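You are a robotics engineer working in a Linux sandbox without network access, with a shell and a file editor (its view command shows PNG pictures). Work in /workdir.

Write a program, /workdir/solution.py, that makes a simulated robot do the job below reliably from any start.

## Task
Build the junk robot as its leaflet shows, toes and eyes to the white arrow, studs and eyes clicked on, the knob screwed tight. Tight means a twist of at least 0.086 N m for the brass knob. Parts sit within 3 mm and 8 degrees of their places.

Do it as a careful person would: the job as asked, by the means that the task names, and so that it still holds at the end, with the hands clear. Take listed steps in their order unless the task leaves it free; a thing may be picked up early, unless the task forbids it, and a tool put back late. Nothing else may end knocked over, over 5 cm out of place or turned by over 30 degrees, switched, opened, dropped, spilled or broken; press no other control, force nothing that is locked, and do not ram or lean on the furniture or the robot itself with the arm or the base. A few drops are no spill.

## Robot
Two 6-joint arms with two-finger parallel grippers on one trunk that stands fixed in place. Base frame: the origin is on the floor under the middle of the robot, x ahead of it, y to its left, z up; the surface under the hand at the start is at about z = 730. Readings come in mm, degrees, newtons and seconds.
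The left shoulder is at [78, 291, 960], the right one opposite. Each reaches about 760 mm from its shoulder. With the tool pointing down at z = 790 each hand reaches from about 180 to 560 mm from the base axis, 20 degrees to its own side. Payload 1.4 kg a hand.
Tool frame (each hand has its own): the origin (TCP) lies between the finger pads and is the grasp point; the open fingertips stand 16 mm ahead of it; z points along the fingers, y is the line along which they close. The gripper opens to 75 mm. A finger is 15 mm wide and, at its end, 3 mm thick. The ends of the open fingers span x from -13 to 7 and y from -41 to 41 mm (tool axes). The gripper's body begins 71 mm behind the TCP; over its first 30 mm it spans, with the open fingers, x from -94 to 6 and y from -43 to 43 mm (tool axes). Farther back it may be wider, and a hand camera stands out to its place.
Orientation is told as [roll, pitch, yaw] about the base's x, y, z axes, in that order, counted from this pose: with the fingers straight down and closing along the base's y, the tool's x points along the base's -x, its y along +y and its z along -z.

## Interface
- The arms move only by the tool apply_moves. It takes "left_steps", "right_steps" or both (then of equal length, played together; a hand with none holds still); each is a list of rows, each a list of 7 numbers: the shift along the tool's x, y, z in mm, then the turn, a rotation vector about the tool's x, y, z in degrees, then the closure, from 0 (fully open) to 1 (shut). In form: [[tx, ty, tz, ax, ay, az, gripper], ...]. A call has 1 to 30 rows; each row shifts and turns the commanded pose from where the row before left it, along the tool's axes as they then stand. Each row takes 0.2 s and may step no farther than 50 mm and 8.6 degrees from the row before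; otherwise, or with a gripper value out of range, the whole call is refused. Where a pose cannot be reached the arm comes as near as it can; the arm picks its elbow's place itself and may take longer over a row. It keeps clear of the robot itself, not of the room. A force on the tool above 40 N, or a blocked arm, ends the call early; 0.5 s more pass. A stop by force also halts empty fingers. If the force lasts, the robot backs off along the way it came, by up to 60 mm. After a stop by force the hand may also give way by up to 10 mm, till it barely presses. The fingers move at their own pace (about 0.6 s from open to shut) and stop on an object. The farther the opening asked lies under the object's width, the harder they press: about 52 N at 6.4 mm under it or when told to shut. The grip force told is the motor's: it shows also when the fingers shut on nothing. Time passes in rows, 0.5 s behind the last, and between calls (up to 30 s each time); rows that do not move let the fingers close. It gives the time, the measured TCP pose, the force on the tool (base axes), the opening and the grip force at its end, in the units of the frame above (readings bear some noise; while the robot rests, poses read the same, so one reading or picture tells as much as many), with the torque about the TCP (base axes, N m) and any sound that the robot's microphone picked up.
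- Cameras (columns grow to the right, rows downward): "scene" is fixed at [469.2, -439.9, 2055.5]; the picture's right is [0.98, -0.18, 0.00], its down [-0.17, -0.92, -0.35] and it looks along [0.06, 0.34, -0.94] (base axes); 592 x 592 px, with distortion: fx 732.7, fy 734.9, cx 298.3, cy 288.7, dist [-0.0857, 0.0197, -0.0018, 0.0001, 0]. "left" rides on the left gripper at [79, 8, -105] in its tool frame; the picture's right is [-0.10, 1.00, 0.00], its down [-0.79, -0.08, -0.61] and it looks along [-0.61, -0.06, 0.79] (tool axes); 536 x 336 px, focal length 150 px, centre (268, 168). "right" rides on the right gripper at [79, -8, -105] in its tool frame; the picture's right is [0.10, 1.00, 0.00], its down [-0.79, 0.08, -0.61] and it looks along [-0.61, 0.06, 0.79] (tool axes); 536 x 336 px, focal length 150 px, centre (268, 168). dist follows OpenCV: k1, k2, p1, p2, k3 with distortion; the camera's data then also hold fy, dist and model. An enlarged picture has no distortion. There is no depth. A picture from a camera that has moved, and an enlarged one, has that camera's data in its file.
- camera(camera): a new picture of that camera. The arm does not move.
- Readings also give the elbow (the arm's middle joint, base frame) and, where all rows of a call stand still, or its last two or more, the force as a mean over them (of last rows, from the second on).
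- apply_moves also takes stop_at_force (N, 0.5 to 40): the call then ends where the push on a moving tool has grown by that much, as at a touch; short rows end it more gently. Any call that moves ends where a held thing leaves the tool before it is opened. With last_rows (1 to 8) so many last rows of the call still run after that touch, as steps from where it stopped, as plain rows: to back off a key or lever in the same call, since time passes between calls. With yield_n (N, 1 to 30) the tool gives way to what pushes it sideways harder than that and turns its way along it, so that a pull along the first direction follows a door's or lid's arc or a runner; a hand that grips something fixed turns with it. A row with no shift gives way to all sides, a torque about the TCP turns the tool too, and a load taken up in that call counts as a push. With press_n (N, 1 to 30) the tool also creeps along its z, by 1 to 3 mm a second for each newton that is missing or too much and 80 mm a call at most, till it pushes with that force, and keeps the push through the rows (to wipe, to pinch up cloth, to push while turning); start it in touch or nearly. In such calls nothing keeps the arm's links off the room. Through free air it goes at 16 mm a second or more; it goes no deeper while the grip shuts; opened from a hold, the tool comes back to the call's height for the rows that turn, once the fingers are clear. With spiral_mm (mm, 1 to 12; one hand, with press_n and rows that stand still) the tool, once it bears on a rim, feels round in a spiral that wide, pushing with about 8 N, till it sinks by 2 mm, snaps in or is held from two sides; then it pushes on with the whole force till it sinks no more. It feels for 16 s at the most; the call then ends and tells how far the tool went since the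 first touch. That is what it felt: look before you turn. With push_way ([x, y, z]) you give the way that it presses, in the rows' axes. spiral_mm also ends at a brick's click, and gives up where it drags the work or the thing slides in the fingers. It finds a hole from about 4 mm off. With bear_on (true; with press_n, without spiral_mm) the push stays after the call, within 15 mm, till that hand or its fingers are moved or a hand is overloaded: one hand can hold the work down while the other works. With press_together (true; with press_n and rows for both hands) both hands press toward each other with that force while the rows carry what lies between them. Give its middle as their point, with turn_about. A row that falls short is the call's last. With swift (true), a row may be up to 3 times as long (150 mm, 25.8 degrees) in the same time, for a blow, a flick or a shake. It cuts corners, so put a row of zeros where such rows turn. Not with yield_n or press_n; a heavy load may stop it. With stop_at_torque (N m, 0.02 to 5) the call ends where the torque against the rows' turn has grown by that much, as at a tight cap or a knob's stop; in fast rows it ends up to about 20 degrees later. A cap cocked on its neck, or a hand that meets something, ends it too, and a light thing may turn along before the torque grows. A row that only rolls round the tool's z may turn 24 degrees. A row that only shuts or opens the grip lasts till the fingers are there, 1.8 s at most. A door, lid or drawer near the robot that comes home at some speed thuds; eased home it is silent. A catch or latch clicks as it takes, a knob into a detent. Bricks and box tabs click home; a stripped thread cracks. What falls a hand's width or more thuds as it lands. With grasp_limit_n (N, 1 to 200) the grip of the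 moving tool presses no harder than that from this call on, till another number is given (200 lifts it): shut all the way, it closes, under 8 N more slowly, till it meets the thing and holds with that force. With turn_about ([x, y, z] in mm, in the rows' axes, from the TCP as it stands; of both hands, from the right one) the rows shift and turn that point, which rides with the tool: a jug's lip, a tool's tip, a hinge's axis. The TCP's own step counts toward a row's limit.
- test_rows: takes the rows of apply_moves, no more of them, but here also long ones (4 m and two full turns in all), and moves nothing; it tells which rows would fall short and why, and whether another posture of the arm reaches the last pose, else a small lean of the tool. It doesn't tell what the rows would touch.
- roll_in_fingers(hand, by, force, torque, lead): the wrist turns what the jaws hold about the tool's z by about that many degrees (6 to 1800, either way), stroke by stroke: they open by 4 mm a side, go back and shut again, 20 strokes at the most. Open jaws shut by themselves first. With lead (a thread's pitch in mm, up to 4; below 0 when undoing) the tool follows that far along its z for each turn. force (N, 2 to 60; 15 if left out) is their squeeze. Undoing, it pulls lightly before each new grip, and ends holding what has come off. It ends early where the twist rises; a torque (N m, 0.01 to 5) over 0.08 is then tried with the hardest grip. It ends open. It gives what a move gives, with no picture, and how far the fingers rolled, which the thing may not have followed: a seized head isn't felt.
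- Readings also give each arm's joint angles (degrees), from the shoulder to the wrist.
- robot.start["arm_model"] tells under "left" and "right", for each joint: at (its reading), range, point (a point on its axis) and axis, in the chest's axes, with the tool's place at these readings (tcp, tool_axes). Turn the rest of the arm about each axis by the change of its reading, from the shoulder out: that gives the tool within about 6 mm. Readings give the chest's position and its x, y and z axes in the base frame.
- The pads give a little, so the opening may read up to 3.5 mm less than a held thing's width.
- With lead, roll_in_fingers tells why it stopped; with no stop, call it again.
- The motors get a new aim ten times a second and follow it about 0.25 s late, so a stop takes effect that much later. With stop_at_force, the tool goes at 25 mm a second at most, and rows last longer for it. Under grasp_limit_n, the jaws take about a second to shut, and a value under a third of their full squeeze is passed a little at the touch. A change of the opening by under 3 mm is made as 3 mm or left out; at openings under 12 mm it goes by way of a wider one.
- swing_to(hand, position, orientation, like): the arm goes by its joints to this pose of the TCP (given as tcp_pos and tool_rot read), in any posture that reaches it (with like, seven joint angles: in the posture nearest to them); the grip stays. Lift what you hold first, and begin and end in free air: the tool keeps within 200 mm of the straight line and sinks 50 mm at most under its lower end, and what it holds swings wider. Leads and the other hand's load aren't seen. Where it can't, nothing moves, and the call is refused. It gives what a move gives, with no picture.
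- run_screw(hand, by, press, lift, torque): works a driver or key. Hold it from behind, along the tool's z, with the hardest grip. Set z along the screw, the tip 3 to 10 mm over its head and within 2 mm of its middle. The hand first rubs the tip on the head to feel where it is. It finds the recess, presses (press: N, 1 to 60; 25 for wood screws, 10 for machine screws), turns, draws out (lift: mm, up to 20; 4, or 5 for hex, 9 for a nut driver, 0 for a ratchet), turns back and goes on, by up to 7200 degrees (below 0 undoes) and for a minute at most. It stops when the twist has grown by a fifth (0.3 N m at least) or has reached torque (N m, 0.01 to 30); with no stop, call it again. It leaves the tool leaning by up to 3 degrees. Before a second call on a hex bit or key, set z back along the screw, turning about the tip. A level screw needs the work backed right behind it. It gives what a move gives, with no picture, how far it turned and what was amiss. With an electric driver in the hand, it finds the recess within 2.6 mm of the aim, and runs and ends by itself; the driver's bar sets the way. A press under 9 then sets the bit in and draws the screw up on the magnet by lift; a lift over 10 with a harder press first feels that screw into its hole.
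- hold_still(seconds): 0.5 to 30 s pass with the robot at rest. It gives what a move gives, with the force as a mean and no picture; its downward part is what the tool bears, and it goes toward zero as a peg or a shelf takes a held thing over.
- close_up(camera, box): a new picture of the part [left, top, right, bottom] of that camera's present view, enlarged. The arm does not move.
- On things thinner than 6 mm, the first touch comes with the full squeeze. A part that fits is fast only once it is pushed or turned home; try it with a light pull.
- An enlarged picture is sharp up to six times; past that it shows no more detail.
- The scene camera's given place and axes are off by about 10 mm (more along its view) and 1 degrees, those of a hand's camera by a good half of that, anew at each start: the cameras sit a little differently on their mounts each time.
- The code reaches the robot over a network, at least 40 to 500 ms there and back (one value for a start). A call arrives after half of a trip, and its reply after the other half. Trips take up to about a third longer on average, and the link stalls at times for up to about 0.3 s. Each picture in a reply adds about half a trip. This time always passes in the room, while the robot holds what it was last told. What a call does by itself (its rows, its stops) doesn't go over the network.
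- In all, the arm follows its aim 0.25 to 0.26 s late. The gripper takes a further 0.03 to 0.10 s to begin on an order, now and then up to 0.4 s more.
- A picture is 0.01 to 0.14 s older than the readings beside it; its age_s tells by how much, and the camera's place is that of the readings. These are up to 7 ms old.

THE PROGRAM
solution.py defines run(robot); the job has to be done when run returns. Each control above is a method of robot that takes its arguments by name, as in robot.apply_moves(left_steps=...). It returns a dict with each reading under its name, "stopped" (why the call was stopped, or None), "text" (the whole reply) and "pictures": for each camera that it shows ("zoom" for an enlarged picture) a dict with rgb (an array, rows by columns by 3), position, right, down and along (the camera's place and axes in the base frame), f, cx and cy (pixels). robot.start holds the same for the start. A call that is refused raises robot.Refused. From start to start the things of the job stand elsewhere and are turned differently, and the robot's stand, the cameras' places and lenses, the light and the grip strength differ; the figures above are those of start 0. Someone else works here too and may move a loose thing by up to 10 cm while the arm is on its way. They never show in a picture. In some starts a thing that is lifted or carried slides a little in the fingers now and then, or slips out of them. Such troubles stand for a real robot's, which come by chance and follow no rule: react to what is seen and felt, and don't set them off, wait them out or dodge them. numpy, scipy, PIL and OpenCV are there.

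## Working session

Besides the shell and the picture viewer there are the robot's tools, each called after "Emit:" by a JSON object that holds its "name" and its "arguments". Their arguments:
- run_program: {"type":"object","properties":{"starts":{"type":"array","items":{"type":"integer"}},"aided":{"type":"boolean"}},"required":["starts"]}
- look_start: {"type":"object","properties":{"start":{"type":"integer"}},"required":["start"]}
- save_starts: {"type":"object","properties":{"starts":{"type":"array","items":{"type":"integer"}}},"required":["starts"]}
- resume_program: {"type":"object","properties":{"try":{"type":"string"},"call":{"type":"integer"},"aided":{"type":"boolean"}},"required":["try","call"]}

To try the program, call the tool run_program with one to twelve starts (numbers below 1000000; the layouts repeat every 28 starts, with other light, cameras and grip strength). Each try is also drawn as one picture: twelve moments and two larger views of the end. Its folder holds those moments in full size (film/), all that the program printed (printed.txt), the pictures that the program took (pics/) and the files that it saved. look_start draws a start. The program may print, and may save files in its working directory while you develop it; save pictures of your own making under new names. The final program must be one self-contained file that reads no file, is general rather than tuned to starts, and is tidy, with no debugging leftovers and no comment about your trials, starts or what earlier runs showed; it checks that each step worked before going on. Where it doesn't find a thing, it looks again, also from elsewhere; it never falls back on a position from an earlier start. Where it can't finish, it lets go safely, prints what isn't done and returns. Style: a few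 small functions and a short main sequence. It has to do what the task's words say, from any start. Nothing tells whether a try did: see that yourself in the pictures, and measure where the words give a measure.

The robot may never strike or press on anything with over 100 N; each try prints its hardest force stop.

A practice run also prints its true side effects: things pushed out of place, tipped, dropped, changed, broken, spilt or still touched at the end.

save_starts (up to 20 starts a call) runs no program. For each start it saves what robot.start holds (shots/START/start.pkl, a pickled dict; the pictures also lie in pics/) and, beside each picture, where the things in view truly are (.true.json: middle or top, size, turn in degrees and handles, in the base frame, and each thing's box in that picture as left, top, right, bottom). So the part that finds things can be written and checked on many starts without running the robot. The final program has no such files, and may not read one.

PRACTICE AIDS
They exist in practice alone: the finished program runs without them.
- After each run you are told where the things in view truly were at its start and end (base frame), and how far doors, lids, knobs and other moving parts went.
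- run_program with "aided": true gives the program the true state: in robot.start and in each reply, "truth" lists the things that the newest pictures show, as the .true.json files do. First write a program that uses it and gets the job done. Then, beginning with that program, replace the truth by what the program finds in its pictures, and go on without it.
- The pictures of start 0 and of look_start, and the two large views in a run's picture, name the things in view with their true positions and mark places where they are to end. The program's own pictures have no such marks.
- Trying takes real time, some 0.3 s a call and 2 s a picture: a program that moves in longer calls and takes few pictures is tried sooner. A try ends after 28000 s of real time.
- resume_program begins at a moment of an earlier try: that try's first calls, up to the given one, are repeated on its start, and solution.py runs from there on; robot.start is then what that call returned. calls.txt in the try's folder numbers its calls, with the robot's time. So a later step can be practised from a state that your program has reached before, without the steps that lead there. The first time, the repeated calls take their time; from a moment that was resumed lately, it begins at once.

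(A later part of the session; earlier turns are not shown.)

```bash
cd /workdir/dev; head -c 29000 src/9a_plan.py
```

```text
# ---------------------------------------------------------------- choosing grips

FRONT = rot(X * np.pi / 2)


class Seat:
    """Where a part belongs: on which host, at what pose there, and how far its peg stands out from that."""

    def __init__(self, kind, host, place, peg, R=EYE):
        self.kind, self.host, self.local, self.peg = kind, host, pose(R, place), peg
        self.level, self.part, self.fast, self.pressed, self.play = R[2, 2] < 0.5, None, False, False, 4.5 * DEG
        self.turns = [(pose(rot(Z * spin * DEG)) @ about(kind.centre, Y * flip), 0 if kind.plain else abs(spin) / 140)
                      for spin in range(-kind.swing, kind.swing + 1, 15) for flip in (0, np.pi)[:1 + kind.ends_alike]]

    def at(self, out=0.0):
        """The part's pose when it is so far out along the peg."""
        return self.host.T @ self.local @ shift(Z * out)

    def from_tip(self, part):
        """Where a part's hole is, seen from the tip of the peg."""
        return apply(inv(self.at(self.peg)), part.T[:3, 3])


class Grip:
    """One way for an arm to take a part: the tool's pose in the part's frame, and the width there."""

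    def __init__(self, arm, local, width):
        self.arm, self.local, self.width = arm, local, width


def tool_on(point, bearing, lean):
    """The tool's pose, in a part's frame, for taking it at a point."""
    R = rot(Z * (bearing + 90) * DEG) @ rot(-Y * lean * DEG) @ DOWN
    return pose(R, point - R @ [3 * -R[2, 0] - 0.5, 0, 11 if point[2] < 15 else 6])


@cache
def catalogue(kind):
    """All grips on a kind of part: tool poses, widths, and a number shared by those that differ only by its symmetry."""
    def closes_freely(T):
        return clearance(fingers(T, width + 1) + [Body(HAND, T)], part, 1) > 0 and clearance(fingers(T, width + 8), part, 3) > 2.2

    entries, part = [], [Body(kind, np.eye(4))]
    for point, width, bearings, *tilt in kind.grips:
        tilt = about(np.array(point), Y * sum(tilt) * DEG)
        for bearing in [0] if bearings is ALL_ROUND else np.r_[bearings, np.add(bearings, 180)]:
            for lean in np.arange(-180, 180, 7.5):
                tools = (tilt @ shift(Z * up) @ tool_on(point, bearing, lean) for up in np.arange(0, 4, 0.7))
                tool = next(filter(closes_freely, tools), None)
                spins = () if tool is None else np.arange(0, 360, 15) * DEG if bearings is ALL_ROUND else [0]
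                entries += [(pose(rot(Z * spin)) @ tool, width, len(entries) + n * (not kind.plain))
                            for n, spin in enumerate(spins)]
    return [np.array(column) for column in zip(*entries)]


class Chances:
    """What each grip of the catalogue costs each arm on a part that lies at T, leaving aside what is around it."""

    def __init__(self, cell, kind, T):
        self.arms, self.T, (self.tools, self.widths, _) = cell.arms, T, catalogue(kind)
        upward = T[2] @ self.tools
        i = np.flatnonzero((abs(upward[:, 1]) < 0.55) & (upward[:, 2] < -0.45))
        tools, spans = T @ self.tools[i], np.ones((len(i), 1, 3))
        spans[:, 0, 1] = self.widths[i] / 2 + 7
        tips = box((-7, 6), (-1, 1), (16,)) * spans @ tools[:, :3, :3].swapaxes(1, 2) + tools[:, None, :3, 3]
        self.lifts, self.costs = np.zeros(len(upward)), np.full((2, len(upward)), np.inf, np.float32)
        self.lifts[i] = lifts = (ground(cell, tips) + 1.8 - tips[..., 2]).max(1, initial=0)
        tools[:, 2, 3] += lifts
        for costs, arm in zip(self.costs, cell.arms):
            costs[i] = (0.7 * arm.strain(tools) + 0.3 * arm.strain(shift(Z * 25) @ tools)
                        + 1.2 * (1 + tools[:, 2, 2]) + abs(tools[:, 2, 1]) + np.where(lifts < 5, 0.1 * lifts, np.inf))
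        self.costs = (self.costs + 0.3 * (self.widths != self.widths[0])).ravel()

    def grip(self, n):
        side, n = divmod(n, len(self.tools))
        return Grip(self.arms[side], shift(self.T[2, :3] * self.lifts[n]) @ self.tools[n], self.widths[n])

    def ranked(self):
        return [(self.costs[n], self.grip(n)) for n in np.argsort(self.costs)[:np.isfinite(self.costs).sum()]]


def room(cell, grip, T, part, spare):
    """The clearance of an arm that has a part at T between its fingers, with spare mm of opening."""
    bodies = grip.arm.bodies(grip.arm.solve(T @ grip.local), grip.width + spare, False)
    return clearance(bodies, cell.obstacles(grip.arm, part), 9)


def crowding(cell, grip, T, part):
    """How unwelcome a grip is for what lies around it."""
    gaps = []
    for height in (0, 8, 25):
        gaps.append(room(cell, grip, shift(Z * height) @ T, part, 12))
        if gaps[-1] < len(gaps):
            return np.inf
    return 0.15 * (9 - gaps[1])


def seat_costs(arm, tools, seat):
    """What it costs an arm to seat a part with each of its turns and each of these grips, leaving aside what is around."""
    turns, extra = map(np.array, zip(*seat.turns))
    tip, tools = seat.at(seat.peg + 12), turns[:, None] @ tools
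    slant = np.arcsin(unit(tip[:3, 3] - arm.shoulder) @ tip[:3, 2])
    strains = arm.strain(tip @ tools.reshape(-1, 4, 4)).reshape(tools.shape[:2])
    return strains + 2 * (1 + tools[..., 2, 2]) ** 2 + 4 * slant ** 2 + extra[:, None] + norm(tools[..., :2, 3]) ** 2 / 1000


def mountings(cell, grip, part, seat):
    """The cheapest way to seat a part held so: cost, the part's turn on the seat, and how far out it is let go."""
    best, costs = (np.inf, None, None), seat_costs(grip.arm, grip.local, seat)[:, 0]
    fall = np.clip(seat.peg - 20, 0, 40)
    costs += seat.kind is SHOE and grip.width > 40  # held by its ends, a shoe turns as it is let go
    for n in np.argsort(costs):
        if costs[n] >= min(best[0], 5):
            break
        turn, reached, least = seat.turns[n][0], np.inf, np.inf
        for out in [*np.linspace(seat.peg + 12, 6, int(seat.peg / 15) + 2), 0]:
            T = seat.at(out) @ turn
            if leeway(grip.arm.solve(T @ grip.local)) < 0 or (gap := room(cell, grip, T, part, 6)) < (3 if out and fall else 0.5):
                break
            reached, least = out, min(least, gap) if out else least
        cost = costs[n] + (reached / 30 if fall else 3 * np.exp(-least / 2.5))
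        if reached <= fall and cost < best[0]:
            best = cost, turn, reached
    return best


def awkwardness(cell, part, T):
    """How bad a place is for a part: far from both shoulders, close to the trunk or close to other things."""
    body = Body(part.shape, T)
    far = min(norm((body.centre - arm.shoulder)[:2]) for arm in cell.arms)
    cramped = 30 - clearance([body], cell.resting(part), 30) + 0.4 * max(0, 150 - norm((body.centre - cell.stand.centre)[:2]))
    return max(far - 520, 0) / 30 + max(310 - body.centre[0], 0) / 20 + cramped / 15 + on_edge(cell, body)


def free_places(cell, part, rests=None, most=250):
    """Poses in which a part could be laid on the board, clear of the others; upright, unless other rests are given."""
    kind, places, others = part.shape, [], cell.resting(part)
    rests = rests or [EYE, DOWN][:1 + kind.ends_alike]
    for _ in range(10 * most):
        R = rot(Z * RANDOM.uniform(0, 2 * np.pi)) @ rests[RANDOM.integers(len(rests))]
        spot = apply(cell.board.T, [*RANDOM.uniform(-1, 1, 2) * (BOARD.pieces[0].half[:2] - min(kind.radius, 45) - 8), 0])
        T = pose(R, spot - R @ kind.centre * [1, 1, 0] - Z * (kind.corners @ R[2]).min())
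        if norm((spot - cell.stand.centre)[:2]) > 110 and clearance([Body(kind, T)], others) > 14:
            places.append(T)
        if len(places) == most:
            break
    return places


def cheapest_chain(steps, finish):
    """The cheapest (place, grip) pairs that lead from place 0 to a finish: take, lay down, take, and so on."""
    levels = [finish]
    for _ in range(2 * (len(steps) > 1)):
        levels.append((steps[1:] + (steps[1:] + levels[-1]).min(1)[:, None]).min(0) + 0.8)
    hops = np.argmin([(steps[0] + level).min() for level in levels])
    chain = [(0, np.argmin(steps[0] + levels[hops]))]
    for level in levels[:hops][::-1]:
        place = 1 + np.argmin(steps[1:, chain[-1][1]] + (steps[1:] + level).min(1))
        chain += [(place, chain[-1][1]), (place, np.argmin(steps[place] + level))]
    return chain


def way_to_seat(cell, part, seat, places):
    """The cost of bringing a part to its seat, the first grip, and where that lays it down (None: on the seat)."""
    chances, (tools, _, sorts) = [Chances(cell, part.shape, T) for T in [part.T] + places], catalogue(part.shape)
    steps, sorts = np.float32([c.costs for c in chances]), np.r_[sorts, sorts + len(sorts)]
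    finish = np.float32([seat_costs(arm, tools, seat).min(0) for arm in cell.arms]).ravel()
    best, checked = (9.0, None, None), set()

    def cost():
        return sum(steps[pair] for pair in chain) + 0.4 * (len(chain) - 1) + finish[last]

    for attempt in range(400):
        chain = cheapest_chain(steps, finish)
        last = chain[-1][1]
        if cost() > best[0] - 0.1 - 0.005 * attempt:
            break
        for place, n in set(chain) - checked:
            extra = crowding(cell, chances[place].grip(n), chances[place].T, part)
            steps[place, n] += extra
            steps[place] += min(extra, 0.1) * (place > 0)
        if sorts[last] not in checked:
            finish[sorts == sorts[last]] = mountings(cell, chances[chain[-1][0]].grip(last), part, seat)[0]
        checked |= {*chain, sorts[last]}
        if cost() < best[0]:
            best = cost(), chances[0].grip(chain[0][1]), chances[chain[1][0]].T if len(chain) > 1 else None
    return best


def way_to_right(cell, part):
    """The cost, the grip and the place for laying a toppled part down as upright as may be; from there it settles by itself."""
    kind, tilt = part.shape, part.shape.tilt(part.T)
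    turns = [rot(axis * by * DEG) for axis in (Y, X)[:2 - kind.plain] for by in range(-180, 180, 15)]
    places = free_places(cell, part, [R for R in turns if 55 * DEG < tilt - kind.tilt(R) < 125 * DEG] + [EYE] * int(tilt < 1), 700)
    here, there = Chances(cell, kind, part.T), [Chances(cell, kind, T) for T in places]
    costs = here.costs + [c.costs + 2.5 * kind.tilt(c.T) + awkwardness(cell, part, c.T) / 2 for c in there]
    at_start = cache(lambda n: crowding(cell, here.grip(n), part.T, part))
    for place, n in zip(*np.unravel_index(np.argsort(costs, axis=None)[:min(np.isfinite(costs).sum(), 20000)], costs.shape)):
        if at_start(n) < np.inf and crowding(cell, here.grip(n), shift(Z) @ places[place], part) < np.inf:
            return 3 + kind.tilt(places[place]), here.grip(n), places[place]
    return 9.0, None, None


def next_move(cell, seat):
    """Which part to take, by which grip (None: it has to be brought near first), and where to lay it for a new grip."""
    loose = [part for part in cell.loose(seat.kind) if part.sure]
    if not loose:
        raise Trouble(f"no {seat.kind.name} is in sight")
    plans = [(*way_to_seat(cell, part, seat, []), part) for part in loose]
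    for part in loose * int(min(plan[0] - plan[3].regrips for plan in plans) > 2.2):
        plans.append((*way_to_seat(cell, part, seat, free_places(cell, part)), part))
        if seat.kind.tilt(part.T) > 50 * DEG and min(plan[0] for plan in plans) > 4:
            plans.append((*way_to_right(cell, part), part))
    cost, grip, T, part = min(plans, key=lambda plan: (plan[0], awkwardness(cell, plan[3], plan[3].T)))
    log("  plan", cost)
    return part, grip, T


def way_aside(cell, part, holds, rests=None):
    """The best of these grips (with their costs) for laying a part down in easy reach, and where; or None twice."""
    places = np.array(free_places(cell, part, rests))
    bad = np.array([awkwardness(cell, part, T) + max(T[0, 3] + 60 - cell.stand.T[0, 3], 0) / 150 for T in places])
    bad += angle(places[:, :3, 0], cell.stand.T[:3, 0]) / 2 * (part.shape is HEAD)
    bad += 9 * (norm(places[:, :3, 3] - part.T[:3, 3]) < 80) * (not part.carrier)
    costs = np.array([cost + bad + grip.arm.strain(places @ grip.local) for cost, grip in holds])
    for n in np.argsort(costs, axis=None)[:min(np.isfinite(costs).sum(), 300)]:
        grip, T = holds[n // len(places)][1], places[n % len(places)]
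        if crowding(cell, grip, shift(Z * 2 * bool(part.carrier)) @ T, part) < 0.8:
            return grip, T
    return None, None


def free_grips(cell, part, most):
    """Some grips, with their costs, that take a part where it lies."""
    found = []
    for cost, grip in Chances(cell, part.shape, part.T).ranked():
        cost += crowding(cell, grip, part.T, part) if len(found) < most else np.inf
        found += [(cost, grip)] * int(cost < np.inf)
    return found


def good_pulls(cell, part):
    """Shifts that would slide a part to a better place, with their costs."""
    now, pulls, others = awkwardness(cell, part, part.T), [], cell.resting(part)
    gap, level = clearance([part], others, 3), ground(cell, apply(part.T, part.shape.corners)).max()
    for _ in range(500):
        pull = rot(Z * RANDOM.uniform(0, 2 * np.pi)) @ X * RANDOM.uniform(20, 130)
        way = [Body(part.shape, shift(step) @ part.T) for step in np.linspace(pull / 8, pull, 8)]
        levels = ground(cell, np.array([body.centre for body in way]))
        cost = awkwardness(cell, part, way[-1].T) + norm(pull) / 150 + (levels.min() < level)
        if cost < now - 0.1 and levels.max() <= level and beyond_board(cell, way[-1].centre) < 45:
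            pulls.append((cost + 2 * (clearance(way, others, 3) < gap - 1), pull))
    return pulls


def fingertips_at(arm, point, lean, roll):
    """A pose, drawn at random, in which the fingertips are at a point; they lean by so many degrees and roll by up to so many."""
    corners, (aside, share) = box((-6.5, 5.5), (0,), (16,)), RANDOM.uniform(-1, 1, 2)
    R = rot(Z * (heading(point - arm.shoulder) + 0.5 * aside)) @ rot(-Y * lean * DEG) @ DOWN @ rot(Z * share * roll * DEG)
    return pose(R, point - R @ corners[np.argmin(corners @ R[2])])


def tip_room(cell, arm, T, gap, part):
    """The clearance of an arm whose fingers are at T, apart from the part that they touch."""
    q = arm.solve(T)
    return clearance(arm.bodies(q, gap), cell.obstacles(arm, part), 10) if leeway(q) > DEG else 0


def rake_gap(part):
    """The opening at which both fingers catch a part; they pass on either side of a spring arm's coil."""
    return (0.6 if part.shape is LIMB else 0.4) * part.shape.grips[0][1]


def bites(part, T, way):
    """How deep the edge of each finger would get into a part that stood still while they go from T along a way."""
    edges = apply(T, [[[5, s * (rake_gap(part) / 2 + 1), z] for z in (16, 12, 8)] for s in (1, -1)])
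    points = apply(inv(part.T), edges[:, None] + np.arange(3, 19, 2)[:, None, None] * way).reshape(-1, 3)
    return -np.min([piece.distance(points) for piece in part.shape.pieces], 0).reshape(2, -1).min(1)


def crown(part, point):
    """The top of a part over one of its points."""
    skin, point = apply(part.T, part.shape.skin[:, :3]), apply(part.T, point)
    return np.r_[point[:2], skin[norm((skin - point)[:, :2]) < 8, 2].max()]


def touches(cell, tops, count):
    """Ways, drawn at random, to have the fingertips at one of these points, leaning as its distance asks: arm, pose, point."""
    for arm in cell.arms * count:
        top = tops[RANDOM.integers(len(tops))]
        lean = np.interp(norm((top - arm.shoulder)[:2]), [380, 730], [0, 64]) + RANDOM.uniform(-10, 10)
        yield arm, fingertips_at(arm, top, lean, 75), top


def rakes(cell, part, pulls):
    """Ways to hook the fingers' edges over a part's far rim and pull: cost, arm, tool pose, shift, opening, force."""
    gap, trials = rake_gap(part), []
    for arm, T, top in touches(cell, [crown(part, grip[0]) - Z for grip in part.shape.grips], 500):
        T = T @ shift(Z * RANDOM.uniform(4, 16))
        way, depths = unit(T[:3, 0] * [1, 1, 0]), top[2] - apply(T, [[6, s * gap / 2, 16] for s in (1, -1)])[:, 2]
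        if depths.min() < 0.5 or leeway(arm.solve(T)) < 0 or tip_room(cell, arm, shift(Z * 2) @ T, gap, part) < 1:
            continue
        behind = (shift(-way * by) @ T for by in np.arange(6, 60, 1.5))
        T = next((P for P in behind if clearance(fingers(P, gap), [part], 3) > 1.5), None)
        if T is not None and all(tip_room(cell, arm, shift(Z * up) @ T, gap, part) > 1 + up / 8 for up in (0, 22)):
            extra = arm.strain(T) - bites(part, T, way).clip(0, 5).sum() / 8 + abs(T[2, 1])
            trials += [(cost + extra + arm.strain(shift(pull) @ T) + 3 * angle(way, pull), arm, T, pull)
                       for cost, pull in pulls if angle(way, pull) < 25 * DEG]
    return [(cost - depths.clip(0, 5).sum() / 6, arm, T, pull, gap, 0)
            for cost, arm, T, pull in sorted(trials, key=lambda t: t[0])[:3000] if (depths := bites(part, T, unit(pull))).max() > 1.5]


def presses(cell, part, pulls):
    """Ways to pin a part's leading end under a fingertip and pull: cost, arm, tool pose, shift, opening, force."""
    def stays_level(top, pull):
        path = top + np.linspace(0, pull, 8)[:, None] + box((-6, 6), (-6, 6), (0,))
        return (ground(cell, path[1:]) == ground(cell, top)).all() and (top - part.centre) @ unit(pull) > -8

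    tops, trials = [crown(part, point) for point, width, *_ in part.shape.grips if width > 10], []
    pulls = {id(top): [(cost, pull) for cost, pull in pulls if norm(pull) < 65 and stays_level(top, pull)] for top in tops}
    for arm, T, top in touches(cell, tops, 1200):
        T = T @ shift(Y * np.clip(11 * T[2, 1], -3.8, 3.8))
        if pulls[id(top)] and all(tip_room(cell, arm, shift(Z * up) @ T, 2, part) > 1 + up / 8 for up in (0, 22)):
            costs, shifts = map(np.array, zip(*pulls[id(top)]))
            costs = costs + arm.strain(T) + arm.strain(np.array([shift(pull) for pull in shifts]) @ T)
            trials += [(costs[n], arm, shift(-2 * unit(shifts[n])) @ T, shifts[n], 2, 6) for n in np.argsort(costs)[:15]]
    return [trial for trial in trials if trial[0] < np.inf]


def best_drag(cell, part):
    """The arm, tool pose, shift, opening and downward force by which the fingertips drag a part to a better place; or None."""
    for ways in (presses, rakes) if part.shape is LIMB else (rakes, rakes, presses):
        for _, arm, T, pull, gap, force in sorted(ways(cell, part, good_pulls(cell, part)), key=lambda t: t[0]):
            if all(tip_room(cell, arm, shift(step) @ T, gap, part) > 0.5 for step in np.linspace(pull, pull / 6, 6)):
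                return arm, T, pull, gap, force
    return None


def handy_grips(cell, kind):
    """The usual grips on a kind of part that can take it somewhere on the bare board."""
    spots = RANDOM.uniform(-1, 1, (150, 3)) * [220, 135, 0]
    chances = [Chances(cell, kind, cell.board.T @ pose(rot(Z * RANDOM.uniform(0, 2 * np.pi)), spot)) for spot in spots]
    costs, (_, widths, sorts), grips = np.array([c.costs for c in chances]), catalogue(kind), {}
    for n in np.argsort(costs.min(0))[:(costs.min(0) < 1.2).sum()]:
        place, sort = chances[costs[:, n].argmin()], (n // len(sorts), sorts[n % len(sorts)])
        grip = place.grip(n)
        if sort not in grips and grip.width == widths[0]:
            if clearance(grip.arm.hand(place.T @ grip.local, grip.width), cell.fixed, 1) >= 1:
                grips[sort] = grip
    return list(grips.values())


def drawn_in(cell):
    """The pull that brings a far stand nearer to the arms, as far as there is room; it stays within 40 mm of its first place."""
    inward = min(((arm.shoulder - cell.site) * [1, 1, 0] for arm in cell.arms), key=norm)
    pull = cell.site + unit(inward) * np.clip(norm(inward) - 440, 0, 40) - cell.stand.T[:3, 3]
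    for share in (1, 0.6, 0.3) * int(norm(pull) > 12):
        body = Body(STAND, shift(share * pull) @ cell.stand.T)
        if clearance([body], cell.loose()) > 8 and beyond_board(cell, body.centre) < max(beyond_board(cell, cell.site), -65):
            return share * pull * [1, 1, 0]
    return 0 * X


def best_turn(cell, seat):
    """By how much to turn the stand so that an arm works well at a seat."""
    stand, start, best = cell.stand, cell.stand.T, (np.inf, 0)
    grips, senses, pull = handy_grips(cell, seat.kind), {-1, 0, 1}, drawn_in(cell)
    for turn in sorted(np.arange(-260, 270, 10) * DEG, key=abs):
        stand.T, bother = shift(pull * (turn != 0)) @ start @ pose(rot(Z * turn)), 0.4 * (turn != 0) + 0.25 * abs(turn)
        if bother + 0.4 > best[0] or turn and len(free_grips(cell, stand, 2)) < 2:
            senses.discard(np.sign(turn))
        if np.sign(turn) in senses:
            grips.sort(key=lambda grip: seat_costs(grip.arm, grip.local, seat).min())
            costs = sorted(min(mountings(cell, grip, None, seat)[0], 4) for grip in grips[:12])
            best = min(best, (bother + np.mean(costs[:4]), turn))
    stand.T = start
    log("  best turn", best[0], best[1] / DEG)
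    return best[1]


def free_turn(cell, grip, part, wanted, pull):
    """How much of a wanted turn about its own axis a grip can give a part, after a pull."""
    start, reached, (spare, least) = part.T, 0, (12, 1) if part.shape is SHOE else (14, 2.5)
    for turn in [None] * any(pull) + [*np.linspace(0, wanted, int(abs(wanted) / (8 * DEG)) + 2)]:
        part.T = start if turn is None else shift(pull) @ start @ pose(rot(Z * turn))
        if leeway(grip.arm.solve(part.T @ grip.local)) < 3 * DEG or room(cell, grip, part.T, part, spare) < least:
            break
        reached = turn
    part.T = start
    return reached or 0


def turning_grip(cell, part, wanted, pull=0 * X):
    """The grip that turns a part most of the wanted way, if there is any, and how far that is."""
    trials = [(cost + 3 * abs(wanted - turn) + norm(apply(grip.local, 6 * Z)[:2]) / 50, grip, turn)
              for cost, grip in Chances(cell, part.shape, part.T).ranked()
              if (turn := free_turn(cell, grip, part, wanted, pull))]
    return min(trials, key=lambda t: t[0], default=(0, None, 0))[1:]


def viewpoint(cell, arm, point, across, screens, work, steep=False):
    """The worth of the best posture for seeing a point square to a direction, from above if steep; and that posture."""
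    spots, obstacles = point + 7 * np.vstack([EYE, -EYE, 0 * X]), cell.obstacles(arm) + work
    best = -np.inf, None
    for n in range(4000):
        if n > 300 and best[0] > 0.95 + 0.4 * steep * (2 * any(across) - 1) - n / 2500:
            break
        bearing = heading(point - arm.shoulder) + RANDOM.uniform(-1.2, 1.2)
        aside, distance = rot(Z * bearing) @ Y * RANDOM.uniform(-0.4, 0.4), RANDOM.uniform(150, 300 + 160 * (n > 600))
        q = aiming(arm, point + aside * distance, distance, bearing, *RANDOM.uniform([-10, 5], [95, 35]) * DEG) if n else arm.q
        if n > 200 and n % 3 == 0 and best[1] is not None:
            q = best[1] + RANDOM.normal(0, [4, 5, 5, 7, 9, 20]) * DEG
        camera = arm.tool(q) @ arm.mount
        if n and leeway(q) < 0 or min(arm.tool(q)[2, 3], camera[2, 3]) < BOARD_LEVEL + (65 if n else 55):
            continue
        sight = point - camera[:3, 3]
        worth = min(np.sin(angle(sight, across)), 0.85) + steep * min(-unit(sight)[2], 0.85) - norm(sight) / 400
        worth -= 0.2 + 0.15 * arm.strain(arm.tool(q)) if n else 0
        if worth + 1 > best[0] and angle(sight, camera[:3, 2]) < 40 * DEG:
            worth += visible(camera[:3, 3], spots, screens + arm.bodies(q)).mean()
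            if worth > best[0] and clearance(arm.bodies(q), obstacles, 20) >= (20 if n else 13):
                best = worth, q
    return best


def watch(cell, worker, postures, point):
    """Bring the other arm's camera to see, from another side, a point that an arm works at."""
    own = point - (worker.tool(postures[0]) @ worker.mount)[:3, 3]
    work, screens = [b for q in postures for b in worker.whole(q)], cell.resting() + worker.bodies(postures[0], laden=False)
    for _ in range(3):
        q = viewpoint(cell, cell.other(worker), point, own, screens, work)[1]
        if q is not None:
            with suppress(Blocked):
                return move(cell, cell.other(worker), q)
    raise Blocked("no place from which to watch")
```

```bash
cd /workdir/dev; cat src/6_arm.py
```

```text
# ---------------------------------------------------------------- the arms

LINKS = ((Z, (0, 0, 0)), (Y, (20, 0, 0)), (Y, (0, 0, 264)), (Y, (245, 0, 60)), (Z, (74, 0, 0)), (X, (0, 0, 0)))
FLANGE = pose(rot(Y * np.pi / 2), (166.35, 0, -44.05))
LOWEST = np.array([-100, -80, -54, -80, -81, -111]) * DEG
HIGHEST = np.array([100, 110, 79, 81, 81, 111]) * DEG
FRICTION = np.array([0.45, 1.4, 1.1, 1.0, 0.9, 0.75]) * DEG
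STIFFNESS = np.array([75, 78, 80, 13, 13, 13]) * 1000.0
BREAKAWAY = np.array([0.7, 2.6, 2.1, 1.7, 1.3, 1.4]) * DEG


def frames(q):
    """The poses of an arm's links and, last, of its tool, seen from its shoulder."""
    chain = [np.eye(4)]
    for (axis, offset), turn in zip(LINKS, q):
        chain.append(chain[-1] @ pose(rot(axis * turn), offset))
    return chain[1:] + [chain[-1] @ FLANGE]


def joints(T):
    """The joint angles for one tool pose or many, seen from the shoulder; beyond the limits where out of reach."""
    def turned(a, b, by):
        return a * np.cos(by) + b * np.sin(by), b * np.cos(by) - a * np.sin(by)

    x, y, z, p = T[..., :3, :].T
    wrist = p - 166.35 * z - 44.05 * x
    swing = heading(wrist)
    (zx, zy), (yx, yy) = turned(z[0], z[1], swing), turned(y[0], y[1], swing)
    pitch, aside = np.arctan2(-z[2], zx), np.pi / 2 - arccos(zy)
    yz, yx = turned(y[2], yx, pitch)
    out, up = np.hypot(*wrist[:2]) - 20 - 74 * np.cos(pitch), wrist[2] + 74 * np.sin(pitch)
    upper, fore, span = 264, np.hypot(245, 60), np.hypot(out, up)
    shoulder = np.arctan2(out, up) - arccos((upper ** 2 + span ** 2 - fore ** 2) / (2 * upper * span))
    elbow = np.arctan2(245, -60) - arccos((upper ** 2 + fore ** 2 - span ** 2) / (2 * upper * fore))
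    return np.array([swing, shoulder, elbow, pitch - shoulder - elbow, aside, np.arctan2(yz, turned(yx, yy, aside)[1])]).T


def levers(q):
    """The lever in metres with which the hand's weight bears on each joint."""
    q, pitch = q.T, q[..., 1:4].sum(-1)
    wrist, none = (0.074 + 0.09 * np.cos(q[4])) * np.cos(pitch), 0 * pitch
    elbow = wrist / 2 + 0.252 * np.cos(q[1] + q[2] - 0.24)
    return np.array([none, elbow + 0.4 * np.sin(q[1]), elbow, wrist, -0.09 * np.sin(q[4]) * np.sin(pitch), none]).T


def leeway(q):
    """How far the joints are from their limits, and the wrist from the first joint's axis; below zero where q cannot be taken."""
    upper, lower = q[..., 1], q[..., 1] + q[..., 2]
    ahead = 264 * np.sin(upper) + 245 * np.cos(lower) + 60 * np.sin(lower)
    return np.minimum(np.minimum(q - LOWEST, HIGHEST - q).min(-1), (ahead - 35) / 100)


def fingers(T, gap):
    return [Body(FINGER, T @ pose(np.diag([1, s, 1]), Y * s * gap / 2)) for s in (1, -1)]


class Camera(Body):
    def __init__(self, robot, name):
        self.robot, self.name, self.data = robot, name, robot.start["pictures"][name]
        axes = Rotation.from_matrix(np.array([self.data[k] for k in ("right", "down", "along")]).T)
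        super().__init__(None, pose(axes.as_matrix(), self.data["position"]))
        self.size, self.gain = np.array(self.data["rgb"].shape[1::-1]), np.ones(3, np.float32)

    def pixels(self, points):
        c = apply(inv(self.T), points)
        u = c[..., :2] / np.maximum(c[..., 2:], 1)
        u = u * (1 + self.data.get("dist", [0])[0] * np.minimum(norm(u), 1)[..., None] ** 2)
        return u * self.data["f"] + [self.data["cx"], self.data["cy"]]

    def zoom(self, middle, half):
        half = self.size * np.clip(np.max(half / self.size), 1 / 12, 1 / 2)
        middle = np.clip(middle, half, self.size - half)
        corners = [int(round(v)) for v in (*(middle - half), *(middle + half))]
        return View(self.robot.close_up(camera=self.name, box=corners)["pictures"]["zoom"], self)

    def view(self, centre, radius):
        """A picture of what lies within a radius of a point."""
        pixels = self.pixels(centre + radius * np.vstack([self.T[:3, :2].T, -self.T[:3, :2].T]))
        return self.zoom(pixels.mean(0), np.ptp(pixels, axis=0) / 2)


class Arm:
    """One arm: its readings, what it was told, and how its true pose differs from the one read."""

    def __init__(self, robot, side, crew):
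        self.robot, self.side, self.crew, self.sign = robot, side, crew, 1 if side == "left" else -1
        self.shoulder, self.camera = np.array([60.0, 300 * self.sign, 960]), Camera(robot, side)
        self.errors, self.bias, self.sightings = np.zeros(21), np.zeros(6), []
        self.lead, self.breakaway = np.array([-FRICTION, FRICTION]), np.array([BREAKAWAY, BREAKAWAY])
        self.held, self.opening, self.clicks = None, 75.0, 0
        self.trunk, self.berth, self.mishaps = Body(TRUNK, np.eye(4)), 18, []
        self.mount = inv(shift(self.shoulder) @ self.pose_read(robot.start)) @ self.camera.T
        self.read(robot.start)
        self.told, self.aim = self.q, frames(self.q)[-1]

    def pose_read(self, reply):
        R = Rotation.from_euler("xyz", reply[self.side + "_tool_rot"], degrees=True).as_matrix() @ DOWN
        return pose(R, reply[self.side + "_tcp_pos"] - self.shoulder)

    def read(self, reply):
        self.q, self.gap = joints(self.pose_read(reply)), reply[self.side + "_finger_gap"]
        self.force = np.array(reply[self.side + "_contact_force"])
        self.refresh()

    def refresh(self):
        self.camera.T = self.tool(self.q) @ self.mount

    @property
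    def T(self):
        return self.camera.T @ inv(self.mount)

    @property
    def hold(self):
        """The pose of the held part in the tool's frame."""
        return self.mount @ self.held.local

    def believe_camera(self):
        """Take the camera's fitted pose as true for the postures near this one."""
        self.bias = self.bias + (self.solve(self.T) - self.q).clip(-0.1, 0.1)

    def links(self, q, errors=None):
        e = self.errors if errors is None else errors
        q = q + e[3:9] + (self.bias if errors is None else 0)
        chain = shift(self.shoulder + e[:3]) @ frames(q + e[9:15] * levers(q))
        chain[-1] = chain[-1] @ pose(rot(e[18:]), e[15:18])
        return chain

    def tool(self, q):
        """Where the tool truly is when the joints read q."""
        return self.links(q)[-1]

    def solve(self, T):
        """What the joints read when the tool truly is at T."""
        e = self.errors
        q = joints(shift(-self.shoulder - e[:3]) @ T @ inv(pose(rot(e[18:]), e[15:18])))
        return q - e[9:15] * levers(q) - e[3:9] - self.bias

    def strain(self, T):
        """How unwelcome the posture for a tool pose is: near the joints' limits, or near one in which a step failed."""
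        q = self.solve(T)
        spare, luck = leeway(q), sum(np.exp(-(norm(q - mishap) / 0.5) ** 2) for mishap in self.mishaps)
        cost = np.exp(-abs(spare) / (6 * DEG)) + 0.15 * q[..., 4] ** 2 + 0.045 * q[..., 5] ** 2 + 0.7 * luck
        return np.where(spare < 0, np.inf, cost)

    def hand(self, T, gap):
        return fingers(T, gap) + [Body(HAND, T), Body(STALK, T), Body(LENS, T @ self.mount)]

    def bodies(self, q=None, gap=None, laden=True):
        chain = self.links(self.q if q is None else q)
        load = [Body(self.held.shape, chain[-1] @ self.hold)] if self.held and laden else []
        return self.hand(chain[-1], gap or self.gap) + load + [Body(WRIST, chain[3]), Body(FOREARM, chain[2])]

    def whole(self, q=None, laden=True):
        """All of the arm, with the berth that the other arm has to give it."""
        upper = Body(UPPER_ARM, self.links(self.q if q is None else q)[1])
        return [Body(b.shape, b.T, self.berth) for b in self.bodies(q, laden=laden) + [upper]]

    def call(self, control, **arguments):
        try:
            reply = getattr(self.robot, control)(**arguments)
        except self.robot.Refused as refusal:
            raise Trouble(refusal) from None
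        for arm in self.crew:
            arm.read(reply)
        self.clicks += any(sound in str(reply.get("heard")) for sound in ("snap", "click"))
        return reply

    def resync(self):
        """Make the commanded pose known again: it becomes the pose read, as it does for both arms when a call is stopped."""
        q, T = self.q, frames(self.q)[-1]
        turn = Rotation.from_matrix(T[:3, :3] @ DOWN).as_euler("xyz", degrees=True)
        with suppress(Trouble):
            self.call("swing_to", hand=self.side, position=(T[:3, 3] + self.shoulder).tolist(), orientation=turn.tolist())
            self.told, self.aim = q, T

    def row(self, q):
        """The row that takes the commanded pose to a posture. Rows count to two decimals only."""
        step = inv(self.aim) @ frames(q)[-1]
        row = np.r_[step[:3, 3], rotvec(step[:3, :3]) / DEG].round(2)
        self.told, self.aim = q, rigid(self.aim @ pose(rot(row[3:] * DEG), row[:3]))
        return [*row.tolist(), 1 - self.opening / 75]

    def play(self, commands, **options):
        """Send joint commands, one a row."""
        path = [self.told]
        for q in commands:
            x = twist(frames(path[-1])[-1], frames(q)[-1])
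            path += list(np.linspace(path[-1], q, int(max(norm(x[:3]) / 47, norm(x[3:]) / DEG / 8.2)) + 2)[1:])
        for first in range(1, len(path), 30):
            reply = self.call("apply_moves", **{self.side + "_steps": [self.row(q) for q in path[first:first + 30]]}, **options)
            if reply["stopped"] or "short by" in reply["text"]:
                self.trunk.berth += 4 * ("robot's body" in reply["text"])
                for arm in self.crew:
                    arm.berth += 4 * ("other arm" in reply["text"])
                    arm.told, arm.aim = arm.q, frames(arm.q)[-1]
                    arm.resync()
                raise Trouble(reply["stopped"]) if reply["stopped"] else Blocked(f"the {self.side} arm falls short")
        return reply

    def glide(self, way, pace=30.0, free=True):
        """Go through joint waypoints at pace mm a row, leading each joint by its friction."""
        if leeway(np.array(way)).min() < min(leeway(self.q), 0) - 5 * DEG:
            raise Blocked(f"the {self.side} arm would pass its limits")
        path = [self.q]
        for q in np.clip(way, LOWEST - 3 * DEG, HIGHEST + 3 * DEG):
            d = abs(q - path[-1])
            lengths = [twist(frames(a)[-1], frames(a + (q - path[-1]) / 20)[-1]) for a in np.linspace(path[-1], q, 4)]
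            rows = max(max(norm(t[:3]), norm(t[3:]) * 300) for t in lengths) * 20 / pace
            path += list(np.linspace(path[-1], q, int(max(rows, d.max() * 150 / pace)) + 2)[1:])
        path, sense, turned = np.array(path), np.zeros(6), self.q
        commands = []
        for n in range(1, len(path)):
            ahead = np.where(abs(path[n] - turned) > 0.1 * DEG, np.sign(path[n] - turned), 0)
            sense, turned = np.where(ahead, ahead, sense), np.where(ahead, path[n], turned)
            lead = self.lead.mean(0) + sense * np.ptp(self.lead, axis=0) / 2
            if n == 1 or abs(lead - (commands[-1] - path[n - 1])).max() > DEG:
                commands.append(path[n - 1] + (self.lead.mean(0) + lead) / 2)
            commands.append(path[n] + lead)
        reply = self.play(commands + [commands[-1]] * 2 + [path[-1] + self.lead.mean(0)])
        miss = path[-1] - self.q
        if abs(miss).max() > (5 if free else 14) * DEG:
            self.play([self.q] * 2)
            raise Trouble(f"the {self.side} arm has met something")
        if free and abs(miss).max() > 1.8 * DEG:
            self.resync()
        elif free:
            self.lead += 0.5 * miss.clip(-0.6 * DEG, 0.6 * DEG) * [sense < 0, sense > 0]
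            self.lead = np.clip(self.lead * [[-1], [1]], 0.1 * FRICTION, 2.2 * FRICTION) * [[-1], [1]]
        return reply

    def go(self, T, pace, free=True):
        """Take the tool to a pose by the straight way."""
        x = twist(self.T, T)
        count = int(max(norm(x[:3]), norm(x[3:]) * 150) / 15) + 1
        return self.glide([self.solve(twisted(self.T, x * (n + 1) / count)) for n in range(count)], pace, free)

    def circle(self, centre, turn, pace, sink=0.0):
        """Swing the tool round the upright line through a point."""
        poses = [shift(-Z * sink) @ about(centre, Z * t) @ self.T for t in np.linspace(0, turn, int(abs(turn) * 4) + 2)]
        return self.glide([self.solve(T) for T in poses[1:]], pace, False)

    def nudge(self, change):
        """Turn joints by a fraction of a degree, each with a short pulse past its friction."""
        before, side, sense = self.q, (change > 0).astype(int), np.sign(change)
        rest = before + self.lead.mean(0)
        self.play([rest + sense * self.breakaway[side, range(6)] + 2 * np.clip(change, -0.8 * DEG, 0.8 * DEG), rest + change])
        self.breakaway[side, range(6)] += np.clip(1.2 * sense * (change - (self.q - before)), -0.4 * DEG, 0.3 * DEG)
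        self.breakaway = np.clip(self.breakaway, 0.4 * BREAKAWAY, 1.7 * BREAKAWAY)

    def sway(self, q, point):
        """How a point (in the tool's frame) moves with each joint."""
        chain = self.links(q)
        axes = [T[:3, :3] @ axis for T, (axis, _) in zip(chain, LINKS)]
        return np.cross(axes, apply(chain[-1], point) - chain[:-1, :3, 3])

    def stroke(self, q, point, way):
        """The one joint that moves a point most nearly that way: its turn for a mm, and the way it truly goes."""
        sway = self.sway(q, point)
        n = np.argmax(abs(sway @ way) / (norm(sway) + 25))
        sense = np.sign(sway[n] @ way)
        return np.eye(6)[n] * sense / norm(sway[n]), unit(sway[n]) * sense

    def trim(self, goal, points, axis, across, along):
        """Nudge the tool until points (in the tool's frame) are where the goal has them, within the two tolerances."""
        W = ((EYE - np.outer(axis, axis)) / across + np.outer(axis, axis) / along) / np.sqrt(len(points))
        wrist, misses = [3, 4, 5][:1 + len(points)], []
        for n in range(14):
            miss = ((apply(goal, points) - apply(self.T, points)) @ W).ravel()
            misses.append(norm(miss))
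            if misses[-1] < 1 or n > np.argmin(misses) + 5 or leeway(self.q) < -2.5 * DEG:
                break
            J, choices = np.hstack([self.sway(self.q, point) @ W for point in points]), []
            for used, price in ((wrist, 0), (wrist + [0], 0.3), (wrist + [1], 0.6), (wrist + [2], 0.6)):
                change = np.zeros(6)
                change[used] = np.linalg.solve(J[used] @ J[used].T + 200 * np.eye(len(used)), J[used] @ miss)
                choices.append((norm(change @ J - miss) ** 2 + 800 * change @ change + price, change))
            change = min(choices, key=lambda c: c[0])[1]
            self.nudge(change * (norm(J) * abs(change) > 0.4) / max(1, abs(change).max() / (1.5 * DEG)))
        log("  trim" if misses[-1] < 1 else "  trim failed", n, np.linalg.solve(W, miss[:3]))

    def push(self, force, point, wiggle=0.0):
        """Press with a force at a point (in the tool's frame), circling with another across it; then ease off."""
        across = wiggle * unit(np.cross(force, X + Y + Z))
        held = [force + rot(unit(force) * n * np.pi / 3) @ across * min(0.4 + n / 8, 1) for n in range(14 if wiggle else 2)]
        forces = np.vstack([np.linspace(0, force, int(norm(force) / 2) + 2), held, np.outer([1, 0.7, 0.4, 0.1], force)])
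        return self.play(self.q + self.lead.mean(0) + forces @ self.sway(self.q, point).T / STIFFNESS)

    def grip(self, opening, **options):
        self.opening = float(np.clip(opening, 0, 75))
        return self.play([self.told], **options)
```

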